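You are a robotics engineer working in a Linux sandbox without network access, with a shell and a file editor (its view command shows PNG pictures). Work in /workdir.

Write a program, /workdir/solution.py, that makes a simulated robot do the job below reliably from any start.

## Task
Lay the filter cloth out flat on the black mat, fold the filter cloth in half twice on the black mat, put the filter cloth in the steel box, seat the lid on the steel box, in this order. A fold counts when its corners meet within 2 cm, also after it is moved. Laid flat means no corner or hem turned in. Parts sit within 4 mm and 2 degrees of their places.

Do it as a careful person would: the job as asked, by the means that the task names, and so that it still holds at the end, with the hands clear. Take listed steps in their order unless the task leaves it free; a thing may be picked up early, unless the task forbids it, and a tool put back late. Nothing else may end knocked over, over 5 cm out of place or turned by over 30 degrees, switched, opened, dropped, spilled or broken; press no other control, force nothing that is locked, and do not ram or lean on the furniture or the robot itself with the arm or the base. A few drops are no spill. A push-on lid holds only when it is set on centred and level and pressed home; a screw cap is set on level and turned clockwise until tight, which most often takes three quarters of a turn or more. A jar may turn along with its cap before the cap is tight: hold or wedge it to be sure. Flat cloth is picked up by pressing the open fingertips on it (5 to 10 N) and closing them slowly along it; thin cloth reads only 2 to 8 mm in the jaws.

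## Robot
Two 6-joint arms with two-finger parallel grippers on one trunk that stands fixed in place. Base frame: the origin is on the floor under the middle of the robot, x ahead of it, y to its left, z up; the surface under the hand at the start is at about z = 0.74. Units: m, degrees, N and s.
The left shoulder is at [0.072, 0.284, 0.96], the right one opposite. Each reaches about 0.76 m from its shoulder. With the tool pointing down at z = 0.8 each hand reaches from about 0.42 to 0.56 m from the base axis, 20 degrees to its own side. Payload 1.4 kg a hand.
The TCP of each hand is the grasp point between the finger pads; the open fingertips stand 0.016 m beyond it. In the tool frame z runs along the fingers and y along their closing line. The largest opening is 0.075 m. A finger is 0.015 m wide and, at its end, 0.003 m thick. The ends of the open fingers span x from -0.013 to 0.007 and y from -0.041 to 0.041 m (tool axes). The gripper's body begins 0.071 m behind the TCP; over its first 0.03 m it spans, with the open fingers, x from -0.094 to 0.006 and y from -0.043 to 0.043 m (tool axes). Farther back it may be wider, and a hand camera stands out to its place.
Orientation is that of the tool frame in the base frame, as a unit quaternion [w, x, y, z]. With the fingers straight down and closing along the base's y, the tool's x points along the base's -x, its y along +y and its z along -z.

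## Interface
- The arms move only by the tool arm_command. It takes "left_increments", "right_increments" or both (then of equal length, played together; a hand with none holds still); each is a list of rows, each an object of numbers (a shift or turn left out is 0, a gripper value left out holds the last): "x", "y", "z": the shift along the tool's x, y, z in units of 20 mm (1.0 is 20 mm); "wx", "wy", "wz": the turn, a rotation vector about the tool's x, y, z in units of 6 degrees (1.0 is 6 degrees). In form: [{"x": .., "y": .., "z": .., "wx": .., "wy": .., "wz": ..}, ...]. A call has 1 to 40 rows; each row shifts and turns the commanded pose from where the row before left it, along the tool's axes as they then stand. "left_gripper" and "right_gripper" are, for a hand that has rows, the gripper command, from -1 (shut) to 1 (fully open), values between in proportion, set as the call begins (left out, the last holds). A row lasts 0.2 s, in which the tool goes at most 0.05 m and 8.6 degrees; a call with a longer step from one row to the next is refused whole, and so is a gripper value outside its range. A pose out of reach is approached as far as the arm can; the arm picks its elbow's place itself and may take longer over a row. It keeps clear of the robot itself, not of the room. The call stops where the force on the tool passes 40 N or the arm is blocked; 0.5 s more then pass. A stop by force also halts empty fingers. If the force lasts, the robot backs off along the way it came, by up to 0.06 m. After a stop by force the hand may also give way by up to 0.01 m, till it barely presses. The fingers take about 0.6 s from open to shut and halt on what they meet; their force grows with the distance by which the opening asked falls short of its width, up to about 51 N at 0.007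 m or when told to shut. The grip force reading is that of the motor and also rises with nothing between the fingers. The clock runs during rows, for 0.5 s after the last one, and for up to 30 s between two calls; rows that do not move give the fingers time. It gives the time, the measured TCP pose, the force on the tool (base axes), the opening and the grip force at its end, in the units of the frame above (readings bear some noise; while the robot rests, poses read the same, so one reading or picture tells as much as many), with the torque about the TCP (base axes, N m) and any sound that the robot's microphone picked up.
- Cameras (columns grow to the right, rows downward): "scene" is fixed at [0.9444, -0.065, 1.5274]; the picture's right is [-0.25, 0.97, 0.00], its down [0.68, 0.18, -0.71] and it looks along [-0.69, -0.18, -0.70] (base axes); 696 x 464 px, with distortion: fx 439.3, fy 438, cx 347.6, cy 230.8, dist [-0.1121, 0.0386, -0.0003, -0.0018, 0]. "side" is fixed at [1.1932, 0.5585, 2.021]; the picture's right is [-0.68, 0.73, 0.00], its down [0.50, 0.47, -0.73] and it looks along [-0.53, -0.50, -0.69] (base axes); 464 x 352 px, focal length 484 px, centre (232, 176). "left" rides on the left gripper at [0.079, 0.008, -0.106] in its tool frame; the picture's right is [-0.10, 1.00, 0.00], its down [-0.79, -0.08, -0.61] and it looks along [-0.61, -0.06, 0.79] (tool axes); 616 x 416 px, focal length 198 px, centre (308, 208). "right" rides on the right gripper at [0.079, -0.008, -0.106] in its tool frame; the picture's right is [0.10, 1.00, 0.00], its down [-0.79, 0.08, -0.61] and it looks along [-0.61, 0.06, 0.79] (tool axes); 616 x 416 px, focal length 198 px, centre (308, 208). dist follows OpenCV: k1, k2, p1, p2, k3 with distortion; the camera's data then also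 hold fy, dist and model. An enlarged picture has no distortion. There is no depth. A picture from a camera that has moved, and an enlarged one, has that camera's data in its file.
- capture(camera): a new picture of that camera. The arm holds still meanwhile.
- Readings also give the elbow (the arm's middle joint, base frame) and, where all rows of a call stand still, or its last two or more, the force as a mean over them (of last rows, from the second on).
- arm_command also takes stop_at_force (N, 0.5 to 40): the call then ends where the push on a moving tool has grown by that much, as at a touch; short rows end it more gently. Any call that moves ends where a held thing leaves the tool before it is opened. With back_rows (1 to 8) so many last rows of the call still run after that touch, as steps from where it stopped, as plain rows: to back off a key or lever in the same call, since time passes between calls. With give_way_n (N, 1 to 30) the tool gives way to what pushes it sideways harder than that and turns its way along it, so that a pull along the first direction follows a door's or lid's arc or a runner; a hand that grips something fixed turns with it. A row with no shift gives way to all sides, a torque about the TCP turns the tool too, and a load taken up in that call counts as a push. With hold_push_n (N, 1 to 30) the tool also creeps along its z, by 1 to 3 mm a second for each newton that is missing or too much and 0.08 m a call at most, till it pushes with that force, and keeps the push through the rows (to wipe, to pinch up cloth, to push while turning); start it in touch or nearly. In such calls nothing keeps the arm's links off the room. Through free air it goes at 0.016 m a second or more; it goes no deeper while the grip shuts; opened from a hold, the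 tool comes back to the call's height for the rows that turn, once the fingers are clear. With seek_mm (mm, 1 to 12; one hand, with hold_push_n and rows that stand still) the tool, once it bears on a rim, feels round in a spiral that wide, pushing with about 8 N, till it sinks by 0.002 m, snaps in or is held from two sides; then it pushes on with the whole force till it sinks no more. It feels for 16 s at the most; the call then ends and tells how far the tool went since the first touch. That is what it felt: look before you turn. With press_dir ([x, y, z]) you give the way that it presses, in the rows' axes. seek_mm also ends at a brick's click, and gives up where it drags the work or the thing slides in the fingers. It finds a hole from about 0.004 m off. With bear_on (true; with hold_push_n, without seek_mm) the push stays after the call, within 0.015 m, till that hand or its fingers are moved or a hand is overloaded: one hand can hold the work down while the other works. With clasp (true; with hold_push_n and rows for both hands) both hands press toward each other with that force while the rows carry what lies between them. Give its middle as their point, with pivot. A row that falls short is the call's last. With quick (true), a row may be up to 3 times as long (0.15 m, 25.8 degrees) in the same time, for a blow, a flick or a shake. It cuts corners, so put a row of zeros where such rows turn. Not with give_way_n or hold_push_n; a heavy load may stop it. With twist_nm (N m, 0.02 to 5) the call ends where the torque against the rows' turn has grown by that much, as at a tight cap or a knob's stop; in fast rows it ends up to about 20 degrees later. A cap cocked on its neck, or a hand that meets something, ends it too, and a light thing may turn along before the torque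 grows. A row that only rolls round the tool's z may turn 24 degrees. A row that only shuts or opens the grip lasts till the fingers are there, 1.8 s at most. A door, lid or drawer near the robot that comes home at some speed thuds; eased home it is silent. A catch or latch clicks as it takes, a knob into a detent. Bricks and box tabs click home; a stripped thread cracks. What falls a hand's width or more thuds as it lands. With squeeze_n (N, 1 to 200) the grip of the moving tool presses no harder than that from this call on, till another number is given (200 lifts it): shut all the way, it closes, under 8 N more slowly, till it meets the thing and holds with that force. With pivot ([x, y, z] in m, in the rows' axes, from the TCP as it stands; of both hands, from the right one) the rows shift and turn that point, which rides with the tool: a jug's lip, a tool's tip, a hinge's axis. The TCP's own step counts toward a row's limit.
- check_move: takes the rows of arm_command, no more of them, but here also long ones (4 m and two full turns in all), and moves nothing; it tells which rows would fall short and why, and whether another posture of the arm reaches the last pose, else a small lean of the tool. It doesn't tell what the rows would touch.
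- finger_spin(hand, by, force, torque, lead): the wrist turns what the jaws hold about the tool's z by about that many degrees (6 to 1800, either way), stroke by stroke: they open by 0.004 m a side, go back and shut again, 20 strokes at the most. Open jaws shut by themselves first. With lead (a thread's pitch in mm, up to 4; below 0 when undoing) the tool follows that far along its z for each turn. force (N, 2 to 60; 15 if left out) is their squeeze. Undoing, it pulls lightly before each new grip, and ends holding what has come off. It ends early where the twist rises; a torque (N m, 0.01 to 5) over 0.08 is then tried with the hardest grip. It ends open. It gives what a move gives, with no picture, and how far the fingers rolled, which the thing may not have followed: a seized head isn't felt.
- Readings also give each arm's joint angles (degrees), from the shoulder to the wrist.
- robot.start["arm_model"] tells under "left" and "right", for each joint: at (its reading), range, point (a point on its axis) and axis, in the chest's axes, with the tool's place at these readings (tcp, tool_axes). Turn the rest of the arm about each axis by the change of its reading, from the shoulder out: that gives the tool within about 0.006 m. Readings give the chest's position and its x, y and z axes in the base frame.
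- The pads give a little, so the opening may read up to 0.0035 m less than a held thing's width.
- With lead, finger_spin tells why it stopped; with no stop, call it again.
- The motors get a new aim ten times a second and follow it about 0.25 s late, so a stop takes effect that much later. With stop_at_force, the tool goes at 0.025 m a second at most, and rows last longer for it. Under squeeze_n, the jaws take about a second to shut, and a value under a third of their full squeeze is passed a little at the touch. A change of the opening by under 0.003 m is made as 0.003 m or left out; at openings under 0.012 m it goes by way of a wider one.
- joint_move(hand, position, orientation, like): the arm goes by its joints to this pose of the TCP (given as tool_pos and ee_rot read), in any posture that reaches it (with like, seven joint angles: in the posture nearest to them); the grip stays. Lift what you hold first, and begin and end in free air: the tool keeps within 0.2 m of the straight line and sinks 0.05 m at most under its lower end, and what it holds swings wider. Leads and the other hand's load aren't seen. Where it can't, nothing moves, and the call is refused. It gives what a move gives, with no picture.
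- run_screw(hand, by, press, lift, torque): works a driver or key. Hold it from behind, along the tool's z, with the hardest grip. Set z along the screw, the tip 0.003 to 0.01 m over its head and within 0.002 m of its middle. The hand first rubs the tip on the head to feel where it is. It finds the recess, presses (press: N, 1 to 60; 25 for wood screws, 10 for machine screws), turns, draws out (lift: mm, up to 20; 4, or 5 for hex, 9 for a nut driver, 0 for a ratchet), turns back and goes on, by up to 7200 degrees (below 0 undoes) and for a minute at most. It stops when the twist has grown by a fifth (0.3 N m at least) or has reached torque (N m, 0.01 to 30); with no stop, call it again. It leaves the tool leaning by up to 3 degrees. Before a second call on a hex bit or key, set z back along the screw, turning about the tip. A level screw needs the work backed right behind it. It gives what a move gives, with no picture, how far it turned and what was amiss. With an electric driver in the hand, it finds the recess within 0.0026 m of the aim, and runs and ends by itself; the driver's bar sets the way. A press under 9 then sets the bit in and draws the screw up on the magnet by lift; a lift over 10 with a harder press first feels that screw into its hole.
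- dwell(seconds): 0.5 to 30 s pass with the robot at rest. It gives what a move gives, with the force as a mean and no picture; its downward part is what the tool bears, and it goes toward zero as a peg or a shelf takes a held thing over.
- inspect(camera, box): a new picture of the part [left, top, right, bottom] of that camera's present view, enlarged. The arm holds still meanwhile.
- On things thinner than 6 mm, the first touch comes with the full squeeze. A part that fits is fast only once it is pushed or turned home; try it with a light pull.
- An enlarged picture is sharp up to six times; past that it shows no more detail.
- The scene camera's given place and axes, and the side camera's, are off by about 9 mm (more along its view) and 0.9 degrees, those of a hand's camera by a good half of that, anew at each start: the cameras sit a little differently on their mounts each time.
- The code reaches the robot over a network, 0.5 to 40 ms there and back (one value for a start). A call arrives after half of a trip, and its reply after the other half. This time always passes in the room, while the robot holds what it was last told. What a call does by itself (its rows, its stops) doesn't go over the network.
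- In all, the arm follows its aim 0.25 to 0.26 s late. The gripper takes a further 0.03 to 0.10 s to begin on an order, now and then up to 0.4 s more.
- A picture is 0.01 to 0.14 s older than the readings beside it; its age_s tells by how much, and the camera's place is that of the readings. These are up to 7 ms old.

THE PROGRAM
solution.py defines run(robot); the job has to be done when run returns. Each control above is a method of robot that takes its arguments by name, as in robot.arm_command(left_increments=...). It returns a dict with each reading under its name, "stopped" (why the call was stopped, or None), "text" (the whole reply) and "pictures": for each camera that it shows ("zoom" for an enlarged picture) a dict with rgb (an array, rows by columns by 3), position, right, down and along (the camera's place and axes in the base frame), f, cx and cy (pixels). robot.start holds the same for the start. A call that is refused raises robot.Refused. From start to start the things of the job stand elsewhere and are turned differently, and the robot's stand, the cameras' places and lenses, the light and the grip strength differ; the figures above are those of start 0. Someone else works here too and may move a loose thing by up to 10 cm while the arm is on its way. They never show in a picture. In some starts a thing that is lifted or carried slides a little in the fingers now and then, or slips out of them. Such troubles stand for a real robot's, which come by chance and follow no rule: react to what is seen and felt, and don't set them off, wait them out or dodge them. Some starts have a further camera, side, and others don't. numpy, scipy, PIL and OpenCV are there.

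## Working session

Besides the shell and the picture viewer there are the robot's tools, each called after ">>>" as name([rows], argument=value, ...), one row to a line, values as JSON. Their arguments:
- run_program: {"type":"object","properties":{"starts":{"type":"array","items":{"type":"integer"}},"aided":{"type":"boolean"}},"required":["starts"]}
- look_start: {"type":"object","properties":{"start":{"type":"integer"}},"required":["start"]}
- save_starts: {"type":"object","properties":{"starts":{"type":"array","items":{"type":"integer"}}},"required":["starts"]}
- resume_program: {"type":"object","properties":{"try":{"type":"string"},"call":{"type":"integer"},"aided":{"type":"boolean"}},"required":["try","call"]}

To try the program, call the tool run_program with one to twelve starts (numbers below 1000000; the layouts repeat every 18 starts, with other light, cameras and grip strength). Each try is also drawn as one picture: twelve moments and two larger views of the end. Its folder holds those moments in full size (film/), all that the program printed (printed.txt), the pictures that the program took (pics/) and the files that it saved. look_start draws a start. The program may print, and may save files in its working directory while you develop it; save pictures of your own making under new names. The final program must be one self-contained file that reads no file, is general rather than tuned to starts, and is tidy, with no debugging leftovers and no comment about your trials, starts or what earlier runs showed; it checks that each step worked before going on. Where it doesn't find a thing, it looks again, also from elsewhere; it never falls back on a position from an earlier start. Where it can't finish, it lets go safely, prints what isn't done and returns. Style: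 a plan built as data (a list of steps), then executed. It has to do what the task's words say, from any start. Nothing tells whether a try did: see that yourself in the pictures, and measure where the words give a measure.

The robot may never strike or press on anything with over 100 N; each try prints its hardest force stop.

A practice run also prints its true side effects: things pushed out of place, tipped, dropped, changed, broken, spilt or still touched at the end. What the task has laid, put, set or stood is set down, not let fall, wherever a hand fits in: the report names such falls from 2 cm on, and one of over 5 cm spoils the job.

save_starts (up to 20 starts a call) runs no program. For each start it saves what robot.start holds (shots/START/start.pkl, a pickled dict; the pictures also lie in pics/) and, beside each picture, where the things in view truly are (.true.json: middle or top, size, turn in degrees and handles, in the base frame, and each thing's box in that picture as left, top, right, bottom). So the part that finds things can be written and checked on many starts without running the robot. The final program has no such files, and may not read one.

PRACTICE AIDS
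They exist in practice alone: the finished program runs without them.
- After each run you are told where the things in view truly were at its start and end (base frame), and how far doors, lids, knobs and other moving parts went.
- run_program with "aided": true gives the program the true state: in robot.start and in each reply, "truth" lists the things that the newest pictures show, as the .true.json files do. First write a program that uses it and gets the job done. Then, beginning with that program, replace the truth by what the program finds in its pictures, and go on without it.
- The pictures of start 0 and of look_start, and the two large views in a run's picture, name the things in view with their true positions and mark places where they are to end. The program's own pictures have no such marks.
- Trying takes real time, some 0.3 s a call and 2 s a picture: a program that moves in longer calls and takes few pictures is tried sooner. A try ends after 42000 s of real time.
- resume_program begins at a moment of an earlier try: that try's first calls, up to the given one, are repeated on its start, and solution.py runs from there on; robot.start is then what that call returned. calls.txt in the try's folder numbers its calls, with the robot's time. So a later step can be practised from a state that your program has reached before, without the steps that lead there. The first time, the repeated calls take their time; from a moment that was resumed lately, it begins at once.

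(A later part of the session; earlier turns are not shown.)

```bash
cd /workdir && cat src/h_cloth_steps*
```

```text
# ---------------------------------------------------------------- spreading

LAYING = ((0.3, 0.295, 85, -35), (0.2, 0.19, 70, -5), (0.11, 0.09, 45, 20), (0.05, 0.035, 20, 40), (0, 0.014, 0, 50))
STRAIGHTENING = ((0.008, 0.035, 20), (0.045, 0.075, 40), (0.09, 0.085, 40), (0.048, 0.072, 40), (0.016, 0.036, 40),
                 (0.007, 0.022, 40))
MOST_MENDS = 2
SHOVELLING = ((0.03, 0.04, -30), (0.03, 0.004, -30), (-0.03, 0.004, -30), (-0.04, 0.03, -30))


class Site:
    """Where the cloth is to lie: its middle, and the way that leads from its near hem to its far one."""

    def __init__(self, middle, ahead):
        self.middle, self.ahead, self.left = np.array(middle), direction(ahead), left_of(direction(ahead))

    def xy(self, ahead, left=0.0):
        return self.middle + ahead * self.ahead + left * self.left


def choose_site(rig):
    between = (rig.left.foot + rig.right.foot)[:2] / 2
    near, rightmost = (between[0] + 0.245, 0.012) if between[0] > -0.45 else (-0.205, 0.025)
    return Site((near + CLOTH_SIDE / 2, np.clip(between[1], rightmost, 0.03)), 0.0)


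class Hold:
    """A corner in the jaws, and how the hand must turn to lay the cloth ahead of it on the site."""

    def __init__(self, scoop, toward, site):
        self.scoop, self.hand, self.hem = scoop, scoop.hand, scoop.hem(toward)
        self.yaw = heading(toward) - self.hem + wrap(heading(-side_of(self.hand) * site.left) - heading(toward))
        self.flips = direction(heading(scoop.bisector) + self.yaw) @ site.ahead < 0

    def joints(self, tip, share, steep, bend, guess):
        """For the cloth turned so far to the site, falling away ahead so steeply and bent so at the fingertips."""
        over, bend = (np.pi - steep, -bend) if self.flips else (steep, bend)
        yaw = share * self.yaw
        return self.hand.reach(tip, self.scoop.carrying(self.hem, yaw, over, bend), guess,
                               np.r_[direction(self.hem + yaw), 0])

    def strain(self, site):
        """How far the wrist would fall short of keeping the hem untwisted."""
        lying = self.scoop.facing + self.yaw - self.flips * side_of(self.hand) * np.pi / 2
        hanging = lying + side_of(self.hand) * np.pi / 4
        rolls = [facing - self.hand.outward(site.xy(ahead, side_of(self.hand) * 0.14))
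                 for facing, ahead in ((hanging, 0.2), (lying, -0.15))]
        return sum((max(abs(roll) - rad(112), 0) / rad(60)) ** 2 for roll in rolls)


def best_pair(job, corners, limit):
    """The cheapest scoops of two corners, by the left hand and the right, that keep the arms apart."""
    def cost(hold):
        return hold.scoop.cost + min(hold.strain(job.site), 2.5) + 2 * (nearly_open and not hold.flips)

    nearly_open = job.cloth.area > 0.7 * CLOTH_SIDE ** 2
    choices = [[(cost(Hold(s, other.xy - corner.xy, job.site)), s) for s in scoop_options(hand, corner)]
               for hand, corner, other in zip(job.rig.hands, corners, corners[::-1])]
    pairs = sorted(((a + b, s, t) for a, s in choices[0] for b, t in choices[1]), key=lambda pair: pair[0])
    return next(((cost, [s, t]) for cost, s, t in pairs if cost < limit and gap_between(s.balls, t.balls) > 0.03),
                (np.inf, None))


def shunning(corner, shunned):
    return sum(cost for xy, cost in shunned if norm(corner.xy - xy) < 0.03)


def choose_hem(job):
    """Scoops for the two pointed places of the outline that most likely span a whole hem."""
    def corner_cost(corner):
        return min(corner.doubt, 12) / 4 + min(corner.blunt / 0.012, 1) + shunning(corner, job.shunned)

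    outline = job.cloth
    pairs = [(corner_cost(a) + corner_cost(b) + abs(norm(a.xy - b.xy) - CLOTH_SIDE + 0.01) / 0.04
              + min(outline.bulge(a.xy, b.xy) / 0.03, 2), a, b)
             for a, b in permutations(outline.corners, 2)
             if norm(a.xy - b.xy) > 0.18 and unit(a.xy - b.xy) @ job.site.left > -0.35]
    best = (np.inf, None)
    for cost, *corners in sorted(pairs, key=lambda pair: pair[0]):
        extra, scoops = best_pair(job, corners, 2 * (best[0] - cost)) if cost < best[0] else (0, None)
        if scoops:
            best = (cost + extra / 2, scoops)
    note('hem cost', float(best[0]))
    return best[1]


def choose_corner(rig, outline, shunned):
    """A scoop, by the left hand if it can, of the place of the outline that is most likely a corner."""
    options = [(min(corner.doubt, 30) / 3 + scoop.cost + 4 * (hand is rig.right) + 2 * shunning(corner, shunned), scoop)
               for corner in outline.corners for hand in rig.hands for scoop in scoop_options(hand, corner)[:1]]
    return [min(options, key=lambda option: option[0])[1]] if options else None


def trail_out(rig, site, hand):
    """Hang the cloth by one corner and trail it over the mat, which brings its other corners out."""
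    side = side_of(hand)
    start, end = site.xy(0.14, 0.02 - 0.17 * side), site.xy(-0.11, 0.03 + 0.16 * side)
    facing = hand.outward(site.middle)
    rise = [upright(hand, at((hand.tip[:2] + start) / 2, 0.28)), upright(hand, at(start, 0.46), facing)]
    fall = [upright(hand, at(start + share * (end - start), height), facing)
            for share, height in ((0.14, 0.39), (0.8, 0.09), (1, 0.012))]
    if rig.line({hand: rise}, speed=0.25) and rig.line({hand: fall}, speed=0.18):
        let_go(rig, [hand], 0.03)


def hang_and_lay(rig, site, scoops):
    """Lift the cloth by two places, draw it taut, and lay it out toward the robot; how the hands hold it."""
    left, right = rig.hands
    holds = [Hold(s, t.xy - s.xy, site) for s, t in (scoops, scoops[::-1])]
    middle, across = (left.tip + right.tip)[:2] / 2, (left.tip - right.tip)[:2]
    swing, span = wrap(heading(site.left) - heading(across)), norm(across)
    front = max(0.01 - CLOTH_SIDE / 2, 0.033 - MAT_HALF[0] - site.middle @ site.ahead)
    top = site.xy(front + 0.34)

    def lead(stops, **options):
        routes = {hand: [hand.q] for hand in rig.hands}
        for xy, width, height, share, steep, bend in stops:
            way = direction(heading(across) + share * swing)
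            for hold in holds:
                tip = at(xy + side_of(hold.hand) * width / 2 * way, height)
                routes[hold.hand].append(hold.joints(tip, share, steep(hold), bend(hold), routes[hold.hand][-1]))
        if not rig.line({hand: route[1:] for hand, route in routes.items()}, **options):
            raise Failed('a corner was lost on the way')

    def rising(share):
        return (lambda hold: np.pi / 2 * (2 - share if hold.flips else share),
                lambda hold: (1 - share) * np.pi / 2 * (-1 if hold.flips else 1) - share * rad(45))

    def fixed(steep, bend):
        return lambda hold: rad(steep), lambda hold: rad(bend)

    lead([(middle + share ** 2 * (top - middle), max(0.96 * span, share * 0.2), 0.02 + 0.32 * share ** 0.7, share,
           *rising(share ** 0.6)) for share in (0.1, 0.25, 0.5, 0.75, 1)], speed=0.22)
    for _ in range(8):
        span = norm(left.tip - right.tip)
        lead([(top, span + 0.03, 0.34, 1, *rising(1))], speed=0.05)
        if norm(left.tip - right.tip) < span + 0.018:
            break
    span = norm(left.tip - right.tip)
    note('taut', float(span), 'flips', [h.flips for h in holds], [round(np.degrees(h.yaw)) for h in holds])
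    aside = np.array([max(-0.13 - site.xy(front)[0], 0.02), 0.035]) * (span > CLOTH_SIDE + 0.035)
    lead([(site.xy(front + ahead) + aside * (1 - ahead / 0.3), span + 0.008, height, 1, *fixed(steep, bend))
          for ahead, height, steep, bend in LAYING], speed=0.16)
    stage('laid', scoops)
    return holds


def flaw(outline, site):
    """How far the outline is from the whole square lying on the mat; under 1, no hem is turned in."""
    if outline.area < 0.8 * CLOTH_SIDE ** 2:
        return np.inf
    quad = outline.quad(site.ahead)
    sides = [(a.xy, b.xy, 0.028 + 1.3 * max(a.blunt, b.blunt)) for a, b in zip(quad, quad[1:] + quad[:1])]
    note('quad', 'sides', np.array([norm(a - b) for a, b, _ in sides]), 'bulge', np.array([outline.bulge(*side) for side in sides]), 'blunt', np.array([c.blunt for c in quad]), 'angle', [round(np.degrees(c.angle)) for c in quad])
    return max([(1 - outline.area / CLOTH_SIDE ** 2) / 0.04]
               + [max(c.blunt / 0.042, (np.abs(c.xy) - MAT_HALF).max() / 0.02) for c in quad]
               + [max((CLOTH_SIDE - norm(a - b)) / 0.016, outline.bulge(a, b, skip) / 0.012) for a, b, skip in sides])


def missing_tip(job, corner):
    """How much of the corner's tip is missing, judged by how wide it ends in enlarged pictures."""
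    rig, spot, missing = job.rig, [at(corner.xy + 0.025 * corner.inward)], []
    for view in [rig.zoom(view, spot, 0.065) for view in job.views if view.camera in HANDS] + rig.fixed_views(spot, 0.065):
        points = cloth_outline([view]).points - corner.xy
        points = points[norm(points, axis=1) < 0.035]
        if len(points) > 30:
            depth, aside = points @ corner.inward, points @ left_of(corner.inward)
            missing.append(np.mean([np.ptp(aside[depth < depth.min() + cut]) / 2 - cut for cut in (0.002, 0.004, 0.006)]))
    stage_tip(job, corner, missing)
    return np.median(missing) if missing and corner.blunt < 0.016 else corner.blunt


def mends(job, corner):
    return sum(norm(corner.xy - xy) < 0.06 for xy in job.mended)


def turned_tips(job):
    """The corners of the open cloth whose tips stand up or are turned in, the near ones first."""
    if job.tips is None:
        quad = job.cloth.quad(job.site.ahead)
        missing = [missing_tip(job, corner) for corner in quad]
        short = [max(part, corner.blunt - 0.005) for corner, part in zip(quad, missing)]
        slack = 0.0007 * job.tries[flatten_tips]
        job.tips = [quad[k] for k in (0, 3, 1, 2)
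                    if missing[k] > 0.0072 + slack or k in (0, 3) and not mends(job, quad[k]) and short[k] > 0.0052 + slack]
    return job.tips


def lies_open(job):
    return flaw(job.cloth, job.site) < min(0.8 + 0.05 * job.tries[spread_cloth], 1.3)


def lies_flat(job):
    return lies_open(job) and not turned_tips(job)


def lay_by(job, scoops):
    """Take the cloth by these two places and lay it out; whether it could be taken."""
    rig, site = job.rig, job.site
    if not take(rig, scoops, 0.035):
        return False
    doubled = [hold for hold in hang_and_lay(rig, site, scoops) if hold.hand.width > DOUBLED]
    job.mended, job.shovelled = MOST_MENDS * [hold.hand.tip[:2] for hold in doubled if not hold.flips], False
    job.shunned = [(hand.tip[:2], 1.0) for hand in rig.hands]
    let_go(rig, rig.hands)
    return True


def spread_cloth(job):
    """One round of spreading: lay the cloth out by a hem or, where none shows, trail it out by a corner."""
    rig, site, outline = job.rig, job.site, job.cloth
    if not len(outline.points):
        raise Failed('the cloth is not in view')
    heap = outline.area < 0.035 and np.ptp(outline.points, axis=0).max() < 0.27 or outline.middle[1] > 0.2
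    stuck = job.lays >= 3 and outline.area < 0.9 * CLOTH_SIDE ** 2
    scoops = not heap and not stuck and choose_hem(job) or choose_corner(rig, outline, job.shunned)
    if not scoops or job.misses >= 3:
        hand, job.shunned, job.lays, job.misses = pinch_anywhere(rig, outline), [], 0, 0
        return hand and trail_out(rig, site, hand)
    if len(scoops) == 2 and lay_by(job, scoops):
        job.lays, job.misses = job.lays + 1, 0
    elif len(scoops) == 1 and take(rig, scoops, 0.035):
        trail_out(rig, site, scoops[0].hand)
        job.shunned, job.lays, job.misses = [], 0, 0
    else:
        job.shunned, job.misses = job.shunned + [(scoop.xy, 3.0) for scoop in scoops], job.misses + 1


def straighten_tip(job, corner):
    """Scoop up a tip that is turned up and in, let the cloth's weight bend it back, and lay it down again."""
    rig = job.rig
    options = [scoop for hand in rig.hands for scoop in scoop_options(hand, corner, kind=TipScoop)]
    scoop = min(options, key=lambda scoop: scoop.cost, default=None)
    job.mended.append(corner.xy)
    if not scoop or not take(rig, [scoop], 0.025):
        raise Failed('the tip cannot be taken')
    doubled = scoop.hand.width > DOUBLED
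    rig.line({scoop.hand: scoop.lifting(STRAIGHTENING)}, speed=0.12)
    stage('mended', [scoop])
    let_go(rig, [scoop.hand])
    if doubled and not job.shovelled:
        job.shovelled = True
        stage_snap('before shovel', scoop.hand)
        rig.line({scoop.hand: scoop.lifting(SHOVELLING)}, speed=0.07, openings={scoop.hand: 0.0})


def turn_over(job):
    """Lay the open cloth out anew by its far corners."""
    scoops = best_pair(job, job.cloth.quad(job.site.ahead)[1:3], np.inf)[1] or choose_hem(job)
    if not scoops or not lay_by(job, scoops):
        raise Failed('the cloth cannot be turned over')


def flatten_tips(job):
    """Straighten a near tip; one that is far or tucked under is got at by turning the cloth over."""
    for corner in turned_tips(job):
        near = (corner.xy - job.cloth.middle) @ job.site.ahead < 0
        if near and mends(job, corner) < MOST_MENDS:
            return straighten_tip(job, corner)
    return turn_over(job)


# ---------------------------------------------------------------- folding

End = namedtuple('End', 'xy inward')
HANG_HEIGHT = 0.178
SAGGING = np.array([1, 1.06])
TRAILING = ((0.255, 0.164, -5, 45), (0.23, 0.148, -5, 42), (0.175, 0.135, -5, 40), (0.12, 0.113, -5, 40),
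            (0.072, 0.08, -5, 45), (0.025, 0.03, 0, 48), (0, 0.012, 0, 50))


def line_ends(job, along):
    """The two ends of the printed line that halves the cloth and runs about that way, the one behind first."""
    along, middle = job.cloth.squared(along), cv2.minAreaRect(np.float32(job.cloth.points))[0]
    half = np.ptp(job.cloth.points @ along) / 2
    places = [printed_line(job.views, middle - half * way, way, (0.02, 0.06), LAYER, 0.025) for way in (along, -along)]
    if any(xy is None for xy in places):
        raise Failed('the line to fold on does not show')
    along = unit(places[1] - places[0])
    return [End(job.cloth.crossing(xy, along), way) for xy, way in zip(places, (along, -along))]


def line_pinch(hand, end, ahead, tilt):
    """A pinch of this end of the line, the fingers pointing ahead by this tilt at least; or None."""
    options = scoop_options(hand, end, 1, (tilt,), (0,), LinePinch)
    return next((pinch for pinch in options if direction(pinch.facing) @ ahead > 0), None)


def lead_line(rig, grips, way, stops, speed):
    """Lead the pinches through stops that give each its place, its height and how far it points against the way."""
    routes = {grip.hand: [grip.hand.q] for grip in grips}
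    for stop in stops:
        for grip, (xy, height, trailing) in zip(grips, stop):
            axes = tipped(way, rad(trailing)) @ about_z(wrap(heading(way) - heading(grip.inward), np.pi)) @ grip.axes
            routes[grip.hand].append(grip.hand.reach(at(xy, height), axes, routes[grip.hand][-1], np.r_[left_of(way), 0]))
    went = rig.line({hand: route[1:] for hand, route in routes.items()}, speed)
    if not went and len(stops) > 1 or min(hand.width for hand in routes) < HOLDING:
        raise Failed('the cloth was lost on the way')


def folding_place(job):
    """Where the middle of the cloth is to lie once folded: ahead between the arms, and clear of the box."""
    site, between = job.site, (job.rig.left.foot + job.rig.right.foot)[:2] / 2
    clear = np.clip(0.333 - (between - job.box.middle) @ site.left, 0, 0.05)
    return site.xy(-0.003, (between - site.middle) @ site.left + clear)


def line_grips(job):
    """The side that the cloth is best laid down toward, and the near and the far pinch for that."""
    rig, ahead, place = job.rig, job.site.ahead, folding_place(job)
    near_end, far_end = line_ends(job, ahead)
    plans = []
    for hand in rig.hands:
        grips = [line_pinch(rig.other(hand), near_end, ahead, 6), line_pinch(hand, far_end, ahead, 36)]
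        cost = norm(far_end.xy - hand.foot[:2]) + 2 * norm(place - hand.foot[:2]) - 10 * limp_side(job, side_of(hand))
        plans += [(cost, side_of(hand), grips)] if all(grips) else []
    if not plans:
        raise Failed('the line is out of reach')
    return min(plans, key=lambda plan: plan[0])[1:]


def limp_side(job, side):
    """Whether the near corner on this side lies on the limp diagonal, whose tips are the easier to get under."""
    return side * sum(twill(view, job.cloth, job.site.ahead) for view in job.views if view.camera not in HANDS) <= 0


def lies_ready(job):
    """Whether the cloth lies flat, and so that the first fold can bring a limp corner lowest."""
    if not lies_flat(job):
        return False
    with suppress(Failed):
        return job.tries[turn_over] >= 2 or limp_side(job, line_grips(job)[0])
    return True


def draw_even(rig, hand, place):
    """Draw the top layer toward the fold here, as it comes to lie too far out where the fingers stood upright."""
    for stroke in scoop_options(hand, place, 2, (0,), (0,), Stroke)[:1]:
        rig.travel({hand: stroke.pose(0.04)})
        stage_stroke(stroke)
        touch_down(rig, [stroke])
        stroke.draw(rig, 0.007)


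def fold_once(job):
    """Lift the cloth by its middle line, so that both halves hang from it, and lay them down on one side."""
    rig, ahead, (side, (near, far)) = job.rig, job.site.ahead, line_grips(job)
    grips, way, job.hem_side, job.setbacks = [near, far], side * job.site.left, -side, 0
    note('  limp', limp_side(job, 1), stage_limpness(job) > 0, 'hem', job.hem_side, 'plans', 1)
    if not take(rig, [far], 0.015):
        raise Failed('the line cannot be taken')
    lead_line(rig, [far], way, [[(far.pinch, 0.02, 40)]], 0.1)
    if not take(rig, [near], 0.015):
        raise Failed('the line cannot be taken')
    start = np.array([near.pinch, far.pinch])
    end = folding_place(job) + CLOTH_SIDE / 4 * way
    halves = np.outer([-0.5, 0.5], ahead)
    top = end - TRAILING[0][0] * way + norm(start[1] - start[0]) * halves
    lead_line(rig, grips, way, [zip(start + share * (top - start), rise * HANG_HEIGHT * SAGGING, (-12, 42))
                                for share, rise in ((0.05, 0.4), (0.25, 0.8), (0.5, 1), (0.9, 1))], 0.16)
    lead_line(rig, grips, way, [zip(top + 0.02 * halves, TRAILING[0][1] * SAGGING, TRAILING[0][2:])], 0.05)
    span = (far.hand.tip - near.hand.tip)[:2] @ ahead + 0.004
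    note('  span', np.array([norm(start[1] - start[0]), span]))
    stage('hanging', grips, 0.17)
    lead_line(rig, grips, way, [zip(end - back * way + span * halves, height * SAGGING, trailing)
                                for back, height, *trailing in TRAILING[1:]], 0.12)
    stage('laid', grips, 0.17)
    spot = near.hand.tip[:2] + 0.02 * ahead - 0.045 * way
    let_go(rig, rig.hands)
    draw_even(rig, near.hand, End(spot, way))


FOLD_INSETS = {True: np.array([0.0075, 0.015]), False: np.array([0.014, 0.0185])}
FOLD_ARC = ((0.045, 0.075), (0.12, 0.21), (0.3, 0.35), (0.5, 0.39), (0.68, 0.33), (0.83, 0.2), (0.95, 0.06), (1, 0))


def fold_route(scoop, other, end, arc=FOLD_ARC):
    """Joint angles that carry a scooped corner over to this place, and how badly the arm manages that."""
    hand, hem = scoop.hand, scoop.hem(other.xy - scoop.xy)
    along = direction(hem)
    start = scoop.pinch - 0.004 * scoop.inward
    route, strain = [scoop.q], 0.0
    for share, rise in arc:
        tip = at(start + share * (end - start), 0.015 + rise * norm(end - start))
        over = np.pi - 2 * np.arctan2(rise, share)
        relief = turn([0, scoop.tilt * (0.35 * np.sin(over) + 0.3 * over / np.pi), 0])
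        axes = scoop.carrying(hem, 0, over, np.pi / 2 - over * 135 / 180) @ relief
        route.append(hand.reach(tip, axes, route[-1], np.r_[along, 0]))
        place, actual = hand.pose(route[-1])
        strain = max(strain, norm(place - tip) / 0.002 + norm((axes.T - actual.T) @ np.r_[along, 0]) / 0.3)
    return route[1:], strain + norm(turn_vector(axes.T @ actual)) / rad(30)


def plan_fold(rig, corners, goals):
    """The cost and the scoops, by the left hand and the right, that best carry the corners onto the goals."""
    choices = []
    for hand, corner, other, goal in zip(rig.hands, corners, corners[::-1], goals):
        choices.append([])
        for scoop in scoop_options(hand, corner, 2, (0, 24), (0,)) or scoop_options(hand, corner, 2):
            route, strain = fold_route(scoop, other, goal, FOLD_ARC[1::2])
            stops = np.array([scoop.pose(HOVER), scoop.q] + route)
            between = interp1d(range(len(stops)), stops, axis=0)(np.linspace(0, len(stops) - 1, 2 * len(stops) - 1))
            choices[-1].append((scoop.cost + strain, scoop, [hand.balls(q) for q in between]))
    plans = [(a + b + max(0.03 - min(map(gap_between, left_balls, right_balls)), 0) / 0.005, [s, t])
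             for a, s, left_balls in choices[0] for b, t, right_balls in choices[1]]
    return min(plans, key=lambda plan: plan[0], default=(np.inf, None))


def folded_corners(job):
    """The corners of the folded cloth, near-left, far-left, far-right and near-right, with the ways into them."""
    ahead = job.cloth.squared(job.site.ahead)
    return [End(corner.xy, -unit(a * ahead + b * left_of(ahead)))
            for corner, (a, b) in zip(job.cloth.quad(ahead), QUADRANTS)]


def fold_again(job):
    """Scoop up the two far corners and carry them over onto the near ones."""
    rig, ahead = job.rig, job.cloth.squared(job.site.ahead)
    near_left, far_left, far_right, near_right = folded_corners(job)
    goals = [corner.xy + FOLD_INSETS[side == job.hem_side] @ [ahead, -side * left_of(ahead)]
             for corner, side in ((near_left, 1), (near_right, -1))]
    cost, scoops = plan_fold(rig, (far_left, far_right), goals)
    note('fold plan', float(cost), *goals)
    if not scoops:
        raise Failed('the corners are out of reach')
    loose = scoops[job.hem_side < 0]
    loose.thinnest = DOUBLED
    if not take(rig, scoops, 0.02):
        raise Failed('the corners cannot be taken')
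    routes = {s.hand: fold_route(s, t, goal)[0] for s, t, goal in zip(scoops, scoops[::-1], goals)}
    lifted = rig.line({hand: route[:2] for hand, route in routes.items()}, speed=0.12)
    if not lifted or left_behind(rig, loose, 0.13):
        lay_back(rig, scoops)
        raise Spoilt('a layer was left behind')
    if not rig.line({hand: route[2:] for hand, route in routes.items()}, speed=0.12):
        raise Spoilt('a corner was lost on the way')
    rig.settle(rig.hands)
    stage_fold('end', scoops)
    let_go(rig, rig.hands)


def has_shape(outline, short, long):
    """Whether the outline fills a rectangle with these sides; a flap that is off makes it wider or leaves it gaps."""
    if not len(outline.points):
        return False
    sides = sorted(cv2.minAreaRect(np.float32(outline.points))[1])
    note('shape', np.array(sides), 'fill', outline.area / (short * long))
    return sides[0] < short + 0.012 and sides[1] < 1.04 * long + 0.009 and outline.area > 0.84 * short * long


def on_mat(outline):
    return (np.abs(outline.middle) < MAT_HALF).all()


def folded_once(job):
    return job.setbacks < 3 and has_shape(job.cloth, CLOTH_SIDE / 2, CLOTH_SIDE) and on_mat(job.cloth)


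def folded_twice(job):
    return job.setbacks < 3 and has_shape(job.cloth, CLOTH_SIDE / 2, CLOTH_SIDE / 2) and on_mat(job.cloth)
```

```bash
cd /workdir && sed -n 1,125p src/d_motion.py; cat src/e_setup.py
```

```text
# ---------------------------------------------------------------- motion

JOINT_SIGNS = {'left': np.array([-1, 1, 1, 1, 1, 1]), 'right': np.array([1, 1, 1, 1, -1, -1])}
JOINT_STIFFNESS = np.array([80., 80, 80, 10, 10, 10])
JOINT_EASE = np.array([1, 1, 1, 0.5, 0.3, 0.3])
OPEN = 0.075
ROW_TIME = 0.2
GRIPPER_BALLS = np.array([[-0.044, 0, -0.12, 0.04], [-0.066, 0, -0.085, 0.045], [-0.022, 0, -0.085, 0.045],
                          [0.04, 0, -0.105, 0.014], [0.085, 0, -0.112, 0.021], [-0.02, 0, -0.045, 0.032],
                          [-0.008, 0, -0.015, 0.02], [-0.003, 0, 0.005, 0.012]])
PLATE = np.array([[-0.09, -0.432, 0.795], [0.161, 0.432, 0.858]])
PLATE_MARGINS = np.array([0.017, 0.015, 0.017, 0.017, 0.034, 0.035, 0.015, 0.016, 0.038, 0.038, 0.048])
ARM_GAP = 0.02
ELBOW_SPARE = rad(37)


def grip_axes(facing, tilt=0.0, tilt_heading=None):
    """Tool axes with the camera looking along facing, and the fingers tilted toward tilt_heading."""
    toward = facing if tilt_heading is None else tilt_heading
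    return turn(-tilt * np.r_[left_of(direction(toward)), 0]) @ about_z(facing) @ FINGERS_DOWN


def gap_between(balls, others):
    return (norm(balls[:, None, :3] - others[:, :3], axis=2) - balls[:, 3:] - others[:, 3]).min()


def tip_jacobian(q):
    def tip(angles):
        tcp, axes = chain(angles)[3:]
        return tcp + axes @ TCP_TO_TIP
    return np.array([(tip(q + 1e-4 * e) - tip(q)) / 1e-4 for e in np.eye(6)]).T


class Hand:
    """One arm, addressed by the true pose of the point between its fingertips."""

    def __init__(self, name, survey, start, obstacles):
        self.name, self.survey, self.obstacles = name, survey, obstacles
        self.read(start)
        self.aim = self.q.copy()
        self.goal = self.q.copy()
        self.load, self.support, self.burden = np.zeros(6), np.zeros(6), 0.0
        self.opening, self.astray = OPEN, False

    def read(self, reply):
        angles = np.array(reply[self.name + '_joint angles'])[[0, 1, 3, 4, 5, 6]]
        self.q = rad(angles - [0, 0, 0, 0, 90, 0]) * JOINT_SIGNS[self.name]
        self.width = reply[self.name + '_grip_width']
        self.force = self.survey.stand()[1] @ reply[self.name + '_wrist_force']

    @property
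    def foot(self):
        return self.survey.foot_pose(self.name)[0]

    def pose(self, q=None):
        tcp, axes = self.survey.tool_pose(self.name, self.q if q is None else q)
        return tcp + axes @ TCP_TO_TIP, axes

    @property
    def tip(self):
        return self.pose()[0]

    def joints(self, tip, axes):
        return self.survey.joints_for(self.name, tip - axes @ TCP_TO_TIP, axes)

    def crowding(self, q):
        """How far each part of the hand intrudes on the room kept round the robot, the table and the things on it."""
        balls = self.balls(q)[-11:]
        shift, swing = self.survey.stand()
        centres = (balls[:, :3] - shift) @ swing
        gaps = [norm(centres - np.clip(centres, *PLATE), axis=1) - balls[:, 3] - PLATE_MARGINS,
                norm(balls[3:, :2] - self.foot[:2], axis=1) - balls[3:, 3] - 0.07,
                balls[:-3, 2] - balls[:-3, 3] - MAT_Z - 0.015]
        gaps += [thing.gaps(balls[:-2]) - 0.013 for thing in self.obstacles.values()]
        return np.maximum(-np.concatenate(gaps), 0)

    def can_take(self, q, intrusion=0.0):
        return joint_room(q) > rad(2) and self.crowding(q).max() <= intrusion

    def reach(self, tip, axes, guess=None, hinge=None):
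        """Joint angles that put the fingertips there, the axes turned as little as need be, and that about the hinge."""
        def misfit(q):
            place, actual = self.pose(q)
            error = turn_vector(actual @ axes.T)
            error = error if hinge is None else error - 0.7 * (error @ hinge) * hinge
            return np.r_[(place - tip) / 0.0005, error / rad(10), self.crowding(q) / 0.001]

        low, high = JOINT_LOW + rad(2), JOINT_HIGH - rad(2)
        low[2] = np.interp(tip[2] - MAT_Z, [0.035, 0.08], [low[2], ELBOW_SPARE + rad(2)])  # a stretched arm shakes
        q = self.joints(tip, axes)
        guess = q if guess is None else guess
        if self.can_take(q) and q[2] > low[2] and abs(q[5] - guess[5]) < np.pi:
            return q
        return least_squares(misfit, np.clip(guess, low + 0.01, high - 0.01), bounds=(low, high), ftol=1e-3,
                             max_nfev=60).x

    def shifted(self, q, tip):
        """Joint angles near these that bring the fingertips to this place nearby."""
        for _ in range(3):
            slopes = self.survey.foot_pose(self.name)[1] @ tip_jacobian(q) * JOINT_EASE
            step = slopes.T @ np.linalg.solve(slopes @ slopes.T + 1e-4 * np.eye(3), tip - self.pose(q)[0])
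            q = np.clip(q + JOINT_EASE * step, JOINT_LOW - rad(2), JOINT_HIGH + rad(2))
        return q

    def outward(self, xy):
        return heading(np.asarray(xy)[:2] - self.foot[:2])

    def balls(self, q=None):
        """Balls (x, y, z, radius) that cover the arm; the last eight are the hand."""
        q = (self.q if q is None else q) + self.survey.x[self.survey.part[self.name]][:6]
        elbow, joint, wrist, tcp, axes = chain(q)
        motor = wrist + 0.055 * np.cross(about_z(q[0])[:, 1], unit(joint - wrist))
        centres = np.vstack([np.linspace(0 * elbow, elbow, 6), np.linspace(elbow, joint, 6), wrist, motor,
                             tcp + GRIPPER_BALLS[:, :3] @ axes.T])
        foot, lean = self.survey.foot_pose(self.name)
        return np.c_[foot + centres @ lean.T, np.r_[np.full(14, 0.042), GRIPPER_BALLS[:, 3]]]

    def fingers(self, q, opening):
        """Balls that cover the fingers at this opening."""
        tip, axes = self.pose(q)
        return np.array([np.r_[tip + axes @ [x, side * (opening / 2 + y), z], radius] for side in (1, -1)
                         for x, y, z, radius in ((0, 0, -0.006, 0.008), (-0.004, 0.002, -0.024, 0.012),
                                                 (-0.01, 0.004, -0.045, 0.018))])


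# ---------------------------------------------------------------- getting ready

def start_survey(robot):
    """Find the mat and fit the fixed cameras to it."""
    pictures = dict(robot.start['pictures'])
    fixed = [name for name in ('scene', 'side') if name in pictures]
    for camera in fixed * 3:
        view = View(camera, pictures[camera])
        mat = find_mat(view)
        if mat is not None:
            break
        pictures[camera] = robot.capture(camera=camera)['pictures'][camera]
    else:
        raise Failed('the mat is not in view')
    survey = Survey(robot.start, *mat)
    survey.white[camera] = view.white
    for camera in fixed:
        view = survey.view(camera, pictures[camera])
        measure_white(view)
        survey.register(view)
        measure_white(view)
        survey.white[camera] = view.white
        survey.fixed[camera] = pictures[camera]
    return survey


def survey_poses(hand):
    """Poses high over the table from which the hand's camera sees the sides of the mat."""
    middle = hand.outward((0, 0))
    inward = -1 if hand.name == 'left' else 1
    poses = []
    for swing, reach, height, tilt, roll in ((-18, 0.33, 0.27, 8, 25), (-12, 0.42, 0.20, 12, -20),
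                                             (-25, 0.47, 0.16, 20, 60), (-22, 0.40, 0.25, 42, 0)):
        way = middle + inward * rad(swing)
        poses.append(hand.reach(at(hand.foot[:2] + reach * direction(way), height),
                                grip_axes(way + inward * rad(roll), rad(tilt), way)))
    return poses


def learn_arms(rig):
    """Show each hand's camera the mat from several poses."""
    views = {hand: [] for hand in rig.hands}
    for poses in zip(*[survey_poses(hand) for hand in rig.hands]):
        rig.swing(dict(zip(rig.hands, poses)))
        for hand in rig.hands:
            view = rig.look(hand.name)
            if view.registered and measure_white(view):
                rig.survey.white[hand.name] = view.white
            views[hand].append(view)
    for hand in rig.hands:
        rig.survey.register_fingers(hand.name, views[hand])
```

```bash
cd /workdir && cat src/f_cloth_vision.py src/i_box.py src/y_job.py src/z_run.py
```

```text
# ---------------------------------------------------------------- seeing the cloth

TABLE_GRID = Grid((-0.30, -0.47), (0.37, 0.50), 0.001)
QUADRANTS = ((-1, 1), (1, 1), (1, -1), (-1, -1))


def disc(radius):
    return cv2.getStructuringElement(cv2.MORPH_ELLIPSE, (2 * radius + 1,) * 2)


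def largest_patch(mask):
    """The outline of the mask's largest patch as (row, column) cells, and the patch with its holes filled."""
    outlines = cv2.findContours(np.uint8(mask), cv2.RETR_EXTERNAL, cv2.CHAIN_APPROX_NONE)[0]
    filled = np.zeros(mask.shape, np.uint8)
    if not outlines:
        return np.zeros((0, 2)), filled > 0
    outline = max(outlines, key=cv2.contourArea)
    return outline[:, 0, ::-1], cv2.drawContours(filled, [outline], 0, 1, -1) > 0


def table_pixels(view):
    """Where the view shows the table top or what lies on it."""
    rows, columns = view.rgb.shape[:2]
    pixels = np.stack(np.meshgrid(np.arange(2, columns, 4), np.arange(2, rows, 4)), -1)
    xy = view.on_plane(pixels)[..., :2]
    on_table = (xy @ SIDE_NORMALS[:, :2].T < TABLE_SIDES + [-0.005, 0.03, 0.03, 0]).all(-1)
    return cv2.resize(np.uint8(on_table), (columns, rows), interpolation=cv2.INTER_NEAREST) > 0


def cloth_pixels(view):
    """Where the view shows the cloth: bright, and of a hue that no blend of wood and grey has."""
    logs = np.log(cv2.GaussianBlur(view.rgb.astype(np.float32), (0, 0), 2.0) + 4)
    tint = logs[..., :2] - logs[..., 1:] - view.white
    hue, light = tint[..., 1] - 1.47 * tint[..., 0], view.logs[..., 1]
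    usable = table_pixels(view) & (view.rgb[..., 2] < 246)
    plain = usable & (hue < 0.055)
    if plain.sum() > 2000:
        hue = hue - np.median(hue[plain])
    hued = usable & (hue > 0.045) & (tint[..., 1] > 0.08) & ((view.rgb[..., 0] < 248) | (tint[..., 1] < 0.25))
    sure = cv2.erode(np.uint8(hued), disc(4)) > 0
    if sure.sum() < 30:
        return np.zeros(light.shape, bool)
    level = np.percentile(light[sure], 60)
    dark = plain & (light < level - 0.5) & view.grey() & ~view.hidden
    floor = np.median(light[dark]) + 0.2 if dark.sum() > 2000 else level - 0.7
    core = cv2.morphologyEx(np.uint8(hued & (light > floor)), cv2.MORPH_OPEN, disc(2))
    rim = ((cv2.dilate(core, disc(3)) > 0) & (light > np.maximum(cv2.dilate(light, disc(3)) - 0.42, floor))
           & (view.tint()[..., 0] < 0.14) & (tint[..., 1] > 0.09))
    mask = np.uint8(rim | (cv2.erode(core, disc(3)) > 0))
    return cv2.medianBlur(cv2.morphologyEx(mask, cv2.MORPH_CLOSE, disc(2)), 3) > 0


class Outline:
    """The cloth's outline on the mat's plane, as points a millimetre apart, counter-clockwise."""

    def __init__(self, mask):
        cells, self.mask = largest_patch(mask)
        self.area = self.mask.sum() * TABLE_GRID.step ** 2
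        self.points = np.zeros((0, 2))
        if self.area > 5e-4:
            xy = gaussian_filter1d(TABLE_GRID.place(cells), 1.0, axis=0, mode='wrap')
            xy = xy if cv2.contourArea(np.float32(xy), True) > 0 else xy[::-1]
            along = np.r_[0, np.cumsum(norm(np.diff(xy, axis=0), axis=1))]
            self.points = np.stack([np.interp(np.arange(0, along[-1], 0.001), along, c) for c in xy.T], 1)
            self.middle = TABLE_GRID.place(np.argwhere(self.mask).mean(0))

    def peaks(self, arm, widest):
        """Where the outline, taken at this scale, turns left most sharply."""
        if len(self.points) < 4 * arm:
            return []
        ahead, behind = (unit(np.roll(self.points, -k, 0) - self.points) for k in (arm, -arm))
        angles = np.arctan2((left_of(ahead) * behind).sum(1), (ahead * behind).sum(1)) % (2 * np.pi)
        return np.flatnonzero((angles == minimum_filter1d(angles, arm, mode='wrap')) & (angles < widest))

    def square_corner(self, index):
        """The corner that the sides round this point of the outline would make, were its tip not turned."""
        def fitted(wider, missing):
            rough = Corner(np.roll(self.points, -index, 0), 36 + 2 * wider, 80 + 2 * wider, 1.5 * missing)
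            start = self.nearest(self.crossing(rough.xy, rough.inward))
            return Corner(np.roll(self.points, -start, 0), 27 + wider, 70 + wider, missing)

        corner = fitted(0, 0.02)
        if corner.doubt < 6 or len(self.points) < 900:
            return corner
        return min(corner, fitted(22, 0.04), key=lambda corner: corner.doubt)

    @cached_property
    def corners(self):
        """The pointed places of the outline, and the square corners whose tips stand up or are turned in."""
        pointed = [Corner(np.roll(self.points, -k, 0), 4, 32, 0.001) for k in self.peaks(22, rad(135))]
        cropped = [self.square_corner(k) for k in self.peaks(55, rad(122))]
        corners = []
        for corner in sorted(pointed + [c for c in cropped if c.doubt < 7 and c.blunt > 0.003], key=lambda c: c.doubt):
            if all(norm(corner.xy - other.xy) > 0.03 for other in corners):
                corners.append(corner)
        return corners

    def nearest(self, xy):
        return int(norm(self.points - xy, axis=1).argmin())

    def crossing(self, xy, along):
        """The place nearest to xy where the outline crosses the line through it."""
        aside = np.abs((self.points - xy) @ left_of(along))
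        return self.points[(norm(self.points - xy, axis=1) + 10 * aside).argmin()]

    def bulge(self, start, end, skip=0.0):
        """How far the outline strays from the straight line between two of its places, the shorter way round."""
        first, last = sorted((self.nearest(start), self.nearest(end)))
        arc = min(self.points[first:last + 1], np.vstack([self.points[last:], self.points[:first + 1]]), key=len)
        middle = np.minimum(norm(arc - start, axis=1), norm(arc - end, axis=1)) >= skip
        return np.abs((arc[middle] - start) @ left_of(unit(end - start))).max(initial=0)

    def squared(self, way):
        """The direction of the side that runs most nearly that way, taking the outline for a rectangle."""
        if len(self.points) < 300:
            raise Failed('the cloth is not in view')
        angle = rad(cv2.minAreaRect(np.float32(self.points))[2])
        return direction(heading(way) + wrap(angle - heading(way), np.pi / 2))

    def quad(self, ahead):
        """The outline's corners near-left, far-left, far-right and near-right, taking it for a rectangle."""
        ahead = self.squared(ahead)
        return [self.square_corner((self.points @ (a * ahead + b * left_of(ahead))).argmax()) for a, b in QUADRANTS]


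class Corner:
    """A corner of an outline that starts there: where its sides meet, how much of its tip is missing, how sure it is."""

    def __init__(self, points, first, last, missing):
        sides, anchors, wobble = [], [], 0
        for stretch in (points[first:last], points[-first:-last:-1]):
            anchor, way = stretch.mean(0), np.linalg.svd(stretch - stretch.mean(0))[2][0]
            wobble = max(wobble, np.abs((stretch - anchor) @ left_of(way)).max())
            sides.append(way * np.sign(way @ (stretch[-1] - stretch[0])))
            anchors.append(anchor)
        steps = np.linalg.lstsq(np.transpose([sides[0], -sides[1]]), anchors[1] - anchors[0], rcond=None)[0]
        crossing = anchors[0] + steps[0] * sides[0]
        self.inward = unit(sides[0] + sides[1])
        tip = min(np.vstack([points[:last], points[-last:]]), key=lambda xy: xy @ self.inward)
        self.blunt = max((tip - crossing) @ self.inward, 0)
        self.xy = tip if self.blunt == 0 else crossing if self.blunt < missing + 0.003 else points[0]
        self.handle = self.xy + max((points[0] - self.xy) @ self.inward - 0.012, 0) * self.inward
        self.angle = np.arccos(np.clip(sides[0] @ sides[1], -1, 1))
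        self.doubt = (((self.angle - np.pi / 2) / rad(12)) ** 2 + (max(self.blunt - missing, 0) / 0.0015) ** 2
                      + (wobble / 0.0015) ** 2 + missing / 0.01)


def cloth_outline(views):
    """The outline of what some view shows as cloth and no view shows as bare."""
    cloth, bare = False, False
    for view in views:
        pixels, light = cloth_pixels(view), view.logs[..., 1]
        pale = ~pixels & ~view.wood() & (light > (np.median(light[pixels]) - 0.3 if pixels.any() else np.inf))
        unknown = view.hidden | (cv2.dilate(cv2.erode(np.uint8(pale), disc(2)), disc(4)) > 0)
        shown = cv2.morphologyEx(np.uint8(TABLE_GRID.draw(view, pixels, MAT_Z + 0.001) > 0.5), cv2.MORPH_CLOSE, disc(9))
        filled, known = largest_patch(shown)[1], TABLE_GRID.draw(view, ~unknown, MAT_Z + 0.001) > 0.9
        cloth, bare = cloth | filled, bare | known & ~filled & (shown == 0)
    return Outline(cv2.morphologyEx(np.uint8(cloth & ~bare), cv2.MORPH_OPEN, disc(1)))


def twill(view, outline, ahead):
    """Which way the ribs of the open cloth's weave slant: above zero where it is limp from near right to far left."""
    ahead, steps = outline.squared(ahead), np.arange(-0.125, 0.125, 0.001)
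    spots = outline.middle + steps[:, None, None] * ahead + steps[:, None] * left_of(ahead)
    light = view.sample(view.logs.mean(2), view.project(np.dstack([spots, np.full(spots.shape[:2], MAT_Z + 0.002)])))
    light = light - cv2.GaussianBlur(light, (0, 0), 6)

    def ribs(angle):
        waves = [cv2.getGaborKernel((49, 49), 8, angle, 10, 1, phase, cv2.CV_32F) for phase in (0, np.pi / 2)]
        return np.median(np.hypot(*[cv2.filter2D(light, -1, wave) for wave in waves]))

    return np.log(ribs(np.pi / 4) / ribs(-np.pi / 4))


def printed_line(views, xy, along, stretch, height, reach):
    """The point abreast of xy on the line that is printed along this stretch from it; None if none shows."""
    across = np.arange(-reach - 0.006, reach + 0.006, 0.0005)
    spots = xy + np.linspace(*stretch, 17)[:, None, None] * along + across[:, None] * left_of(along)
    offsets = []
    for view in views:
        pixels = view.project(np.dstack([spots, np.full(spots.shape[:2], MAT_Z + height)]))
        if view.inside(pixels).all() and not view.sample(np.uint8(view.hidden), pixels).any():
            blue = gaussian_filter1d(view.sample(view.logs[..., 2] - view.logs[..., 0], pixels).mean(0), 2)
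            dip = np.minimum(blue[:-24], blue[24:]) - blue[12:-12]
            offsets += [across[12 + dip.argmax()]] if dip.max() > 0.012 else []
    return xy + np.median(offsets) * left_of(along) if offsets else None


# ---------------------------------------------------------------- into the box

TOW_LENGTH = 0.15
TOW_STEER = rad(60)
TOW_END = np.array([0.105, 0.005])


def towing(xy, lie, box, way):
    """The stops of a towed corner that bring the cloth round, like a trailer, and in along this diagonal of the box."""
    stops, across = [], left_of(way)
    end = box.middle + TOW_END @ [way, across]
    while (along := (xy - end) @ way) < 0 and len(stops) < 240:
        off, tail = abs((xy - end) @ across), (xy - TOW_LENGTH * direction(lie) - end) @ across
        ahead = min(along + 0.06, 0.01 if off < 0.064 else -0.2 - off / 2)
        target = end + ahead * way - 0.7 * tail * np.clip(-(along + 0.06) / 0.1, 0, 1) * across
        steer = np.clip(wrap(heading(target - xy) - lie), -TOW_STEER, TOW_STEER)
        xy, lie = xy + 0.005 * direction(lie + steer), lie + np.sin(steer) * 0.005 / TOW_LENGTH
        height = np.interp(along, [-0.2, -0.1, 0], [0.075, 0.05, 0.012]) - np.interp(box.outside(xy), [0.05, 0.13], [0, 0.04])
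        stops.append((at(xy, height), lie + 0.3 * steer))
    return stops[::-10][::-1]


def box_cloth(job):
    """Take the folded cloth by its closed corner, and tow it over the mat and the rim into the box."""
    rig, box, hand = job.rig, job.box, job.rig.right
    corner = folded_corners(job)[2 if job.hem_side > 0 else 1]
    options = scoop_options(hand, corner, 1, (0,), (0,), Straddle)
    grip = next((grip for grip in options if direction(grip.facing) @ corner.inward < 0), None)
    if not grip or not take(rig, [grip], 0.02):
        raise Failed('the folded cloth cannot be taken')
    way = heading(-job.site.ahead - job.site.left)
    route = [hand.q]
    for tip, facing in towing(grip.pinch, grip.facing, box, direction(way + wrap(box.yaw + np.pi / 4 - way, np.pi / 2))):
        roll = np.clip(wrap(facing - hand.outward(tip)), -rad(108), rad(108))
        route.append(hand.reach(tip, grip_axes(hand.outward(tip) + roll), route[-1]))
        note('  stop', tip - [0, 0, MAT_Z], f'facing {np.degrees(facing):.0f} roll {np.degrees(route[-1][5]):.0f} tilt {np.degrees(np.arccos(min(1,-hand.pose(route[-1])[1][2,2]))):.0f} short {norm(hand.pose(route[-1])[0]-tip)*1e3:.0f}')
    if not rig.line({hand: route[1:]}, speed=0.12) or hand.width < HOLDING:
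        raise Spoilt('the cloth was lost on the way')
    stage_tow(-1, grip)
    let_go(rig, [hand], 0.02)


def boxed(job):
    """Whether the cloth shows in the box's opening, and nowhere outside it."""
    grid = Grid(job.box.middle - 0.2, job.box.middle + 0.2, 0.002)
    beyond = job.box.outside(grid.xy)
    shown = [grid.draw(view, cloth_pixels(view) & ~view.hidden, MAT_Z + BOX_RIM) > 0.5 for view in job.views]
    inside, outside = ([(cloth & part).sum() * grid.step ** 2 for cloth in shown] for part in (beyond < 0, beyond > 0.005))
    note('boxed', np.array(inside) * 10, np.array(outside) * 10)
    return max(inside) > 0.008 and min(sorted(outside)[-2:]) < 0.0004


# ---------------------------------------------------------------- the job

TIME_LIMIT = 1800
HEAP_FOCUS, MAT_FOCUS, STEEL_FOCUS = np.array([-0.06, 0.2]), np.array([-0.02, 0.04]), np.array([0.05, -0.3])
VANTAGES = np.array([[0.0, -0.12], [0.05, -0.3], [0.2, -0.2], [-0.1, -0.35]])


class Job:
    """The robot, and the things as they were last seen."""

    def __init__(self, rig):
        self.rig, self.site, self.tries = rig, choose_site(rig), Counter()
        self.cloth = self.tips = self.box = self.lid = self.carried = None
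        self.views, self.shunned, self.mended = [], [], []
        self.lays = self.misses = self.setbacks = self.hem_side = 0
        self.shovelled = False

    def track(self, views):
        """Follow the lid and the box in these views, search for them where they have moved, and keep clear of them."""
        lid, box = self.lid, self.box
        self.lid = lid = lid and lid.half and fit_lid(views, lid) or find_lid(views, box) or lid
        if lid and lid.height < BOX_RIM:
            self.box = box = box and fit_box(hide(views, lid), box) or find_box(views, lid) or box
        if lid and box:
            self.rig.obstacles.update(box=Square(box.middle, box.yaw, BOX_HALF + 0.0015, BOX_RIM),
                                      lid=Square(lid.middle, lid.yaw, LID_HALF, lid.height),
                                      knob=Square(lid.middle, 0.0, KNOB_RADIUS, lid.height + KNOB_TOP))
            stage_things(self)

    def look(self, focus):
        """Stand back, and see the things with all cameras, closely round the focus."""
        rig = self.rig
        rig.travel({hand: watch_pose(hand, focus) for hand in rig.hands})
        hands = [view for view in map(rig.look, HANDS) if view.registered]
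        steel = rig.fixed_views([at(STEEL_FOCUS)], 0.28)
        self.views = hands + (steel if focus is STEEL_FOCUS else rig.fixed_views([at(focus)], 0.25))
        self.cloth, self.tips = cloth_outline(self.views), None
        stage(f'area {self.cloth.area:.4f}')
        self.track(steel + hands)


def steel_found(job):
    return job.box is not None and job.lid is not None


def find_steel(job):
    """Look closely for the box and the lid, each time from elsewhere."""
    rig, place = job.rig, VANTAGES[job.tries[find_steel] % len(VANTAGES)]
    rig.travel({hand: watch_pose(hand, place) for hand in rig.hands})
    job.track(rig.close_views(rig.hands, [at(STEEL_FOCUS)], 0.28))


Step = namedtuple('Step', 'name act check focus tries needs_last')
PLAN = (
    Step('find the box and the lid', find_steel, steel_found, HEAP_FOCUS, 5, False),
    Step('make room for the cloth', park_lid, lid_aside, HEAP_FOCUS, 6, False),
    Step('spread the cloth out', spread_cloth, lies_open, MAT_FOCUS, 40, False),
    Step('lay its corners flat', flatten_tips, lies_flat, MAT_FOCUS, 24, True),
    Step('turn the cloth the right way', turn_over, lies_ready, MAT_FOCUS, 2, True),
    Step('fold the cloth in half', fold_once, folded_once, MAT_FOCUS, 10, True),
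    Step('fold the cloth in half again', fold_again, folded_twice, MAT_FOCUS, 12, True),
    Step('put the cloth in the box', box_cloth, boxed, STEEL_FOCUS, 10, True),
    Step('seat the lid on the box', seat_lid, seated, STEEL_FOCUS, 8, False),
)


def free_hands(job):
    """Set down whatever the hands still hold."""
    rig, carried, job.carried = job.rig, job.carried, None
    for _ in range(3):
        if carried and carried.hand.opening == 0 and carried.held():
            with suppress(Failed):
                carried.set_down(rig, parking_place(job))
    if carried and carried.hand.opening == 0:
        leave_knob(rig)
    put_down(rig)


def execute(job, plan):
    """Try each step until its check holds, going back where earlier work has come undone; the steps left."""
    done = 0
    while done < len(plan):
        step = plan[done]
        if step.check(job):
            done += 1
        elif step.needs_last and not plan[done - 1].check(job):
            done -= 1
        elif job.tries[step.act] >= step.tries or job.rig.time > TIME_LIMIT:
            break
        else:
            job.tries[step.act] += 1
            note('####', step.name, job.tries[step.act])
            focus = step.focus
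            try:
                step.act(job)
            except (Failed, job.rig.robot.Refused) as trouble:
                print(f'{step.name}: {trouble}')
                job.setbacks += 3 if isinstance(trouble, Spoilt) else 1
                focus = MAT_FOCUS if step.needs_last else focus
            free_hands(job)
            job.look(focus)
    return plan[done:]


def run(robot):
    left = PLAN
    try:
        rig = Rig(robot, start_survey(robot))
        learn_arms(rig)
        left = execute(Job(rig), PLAN)
    except (Failed, robot.Refused) as trouble:
        print(trouble)
    print('Not done: ' + '; '.join(step.name for step in left) if left else 'Done.')
```

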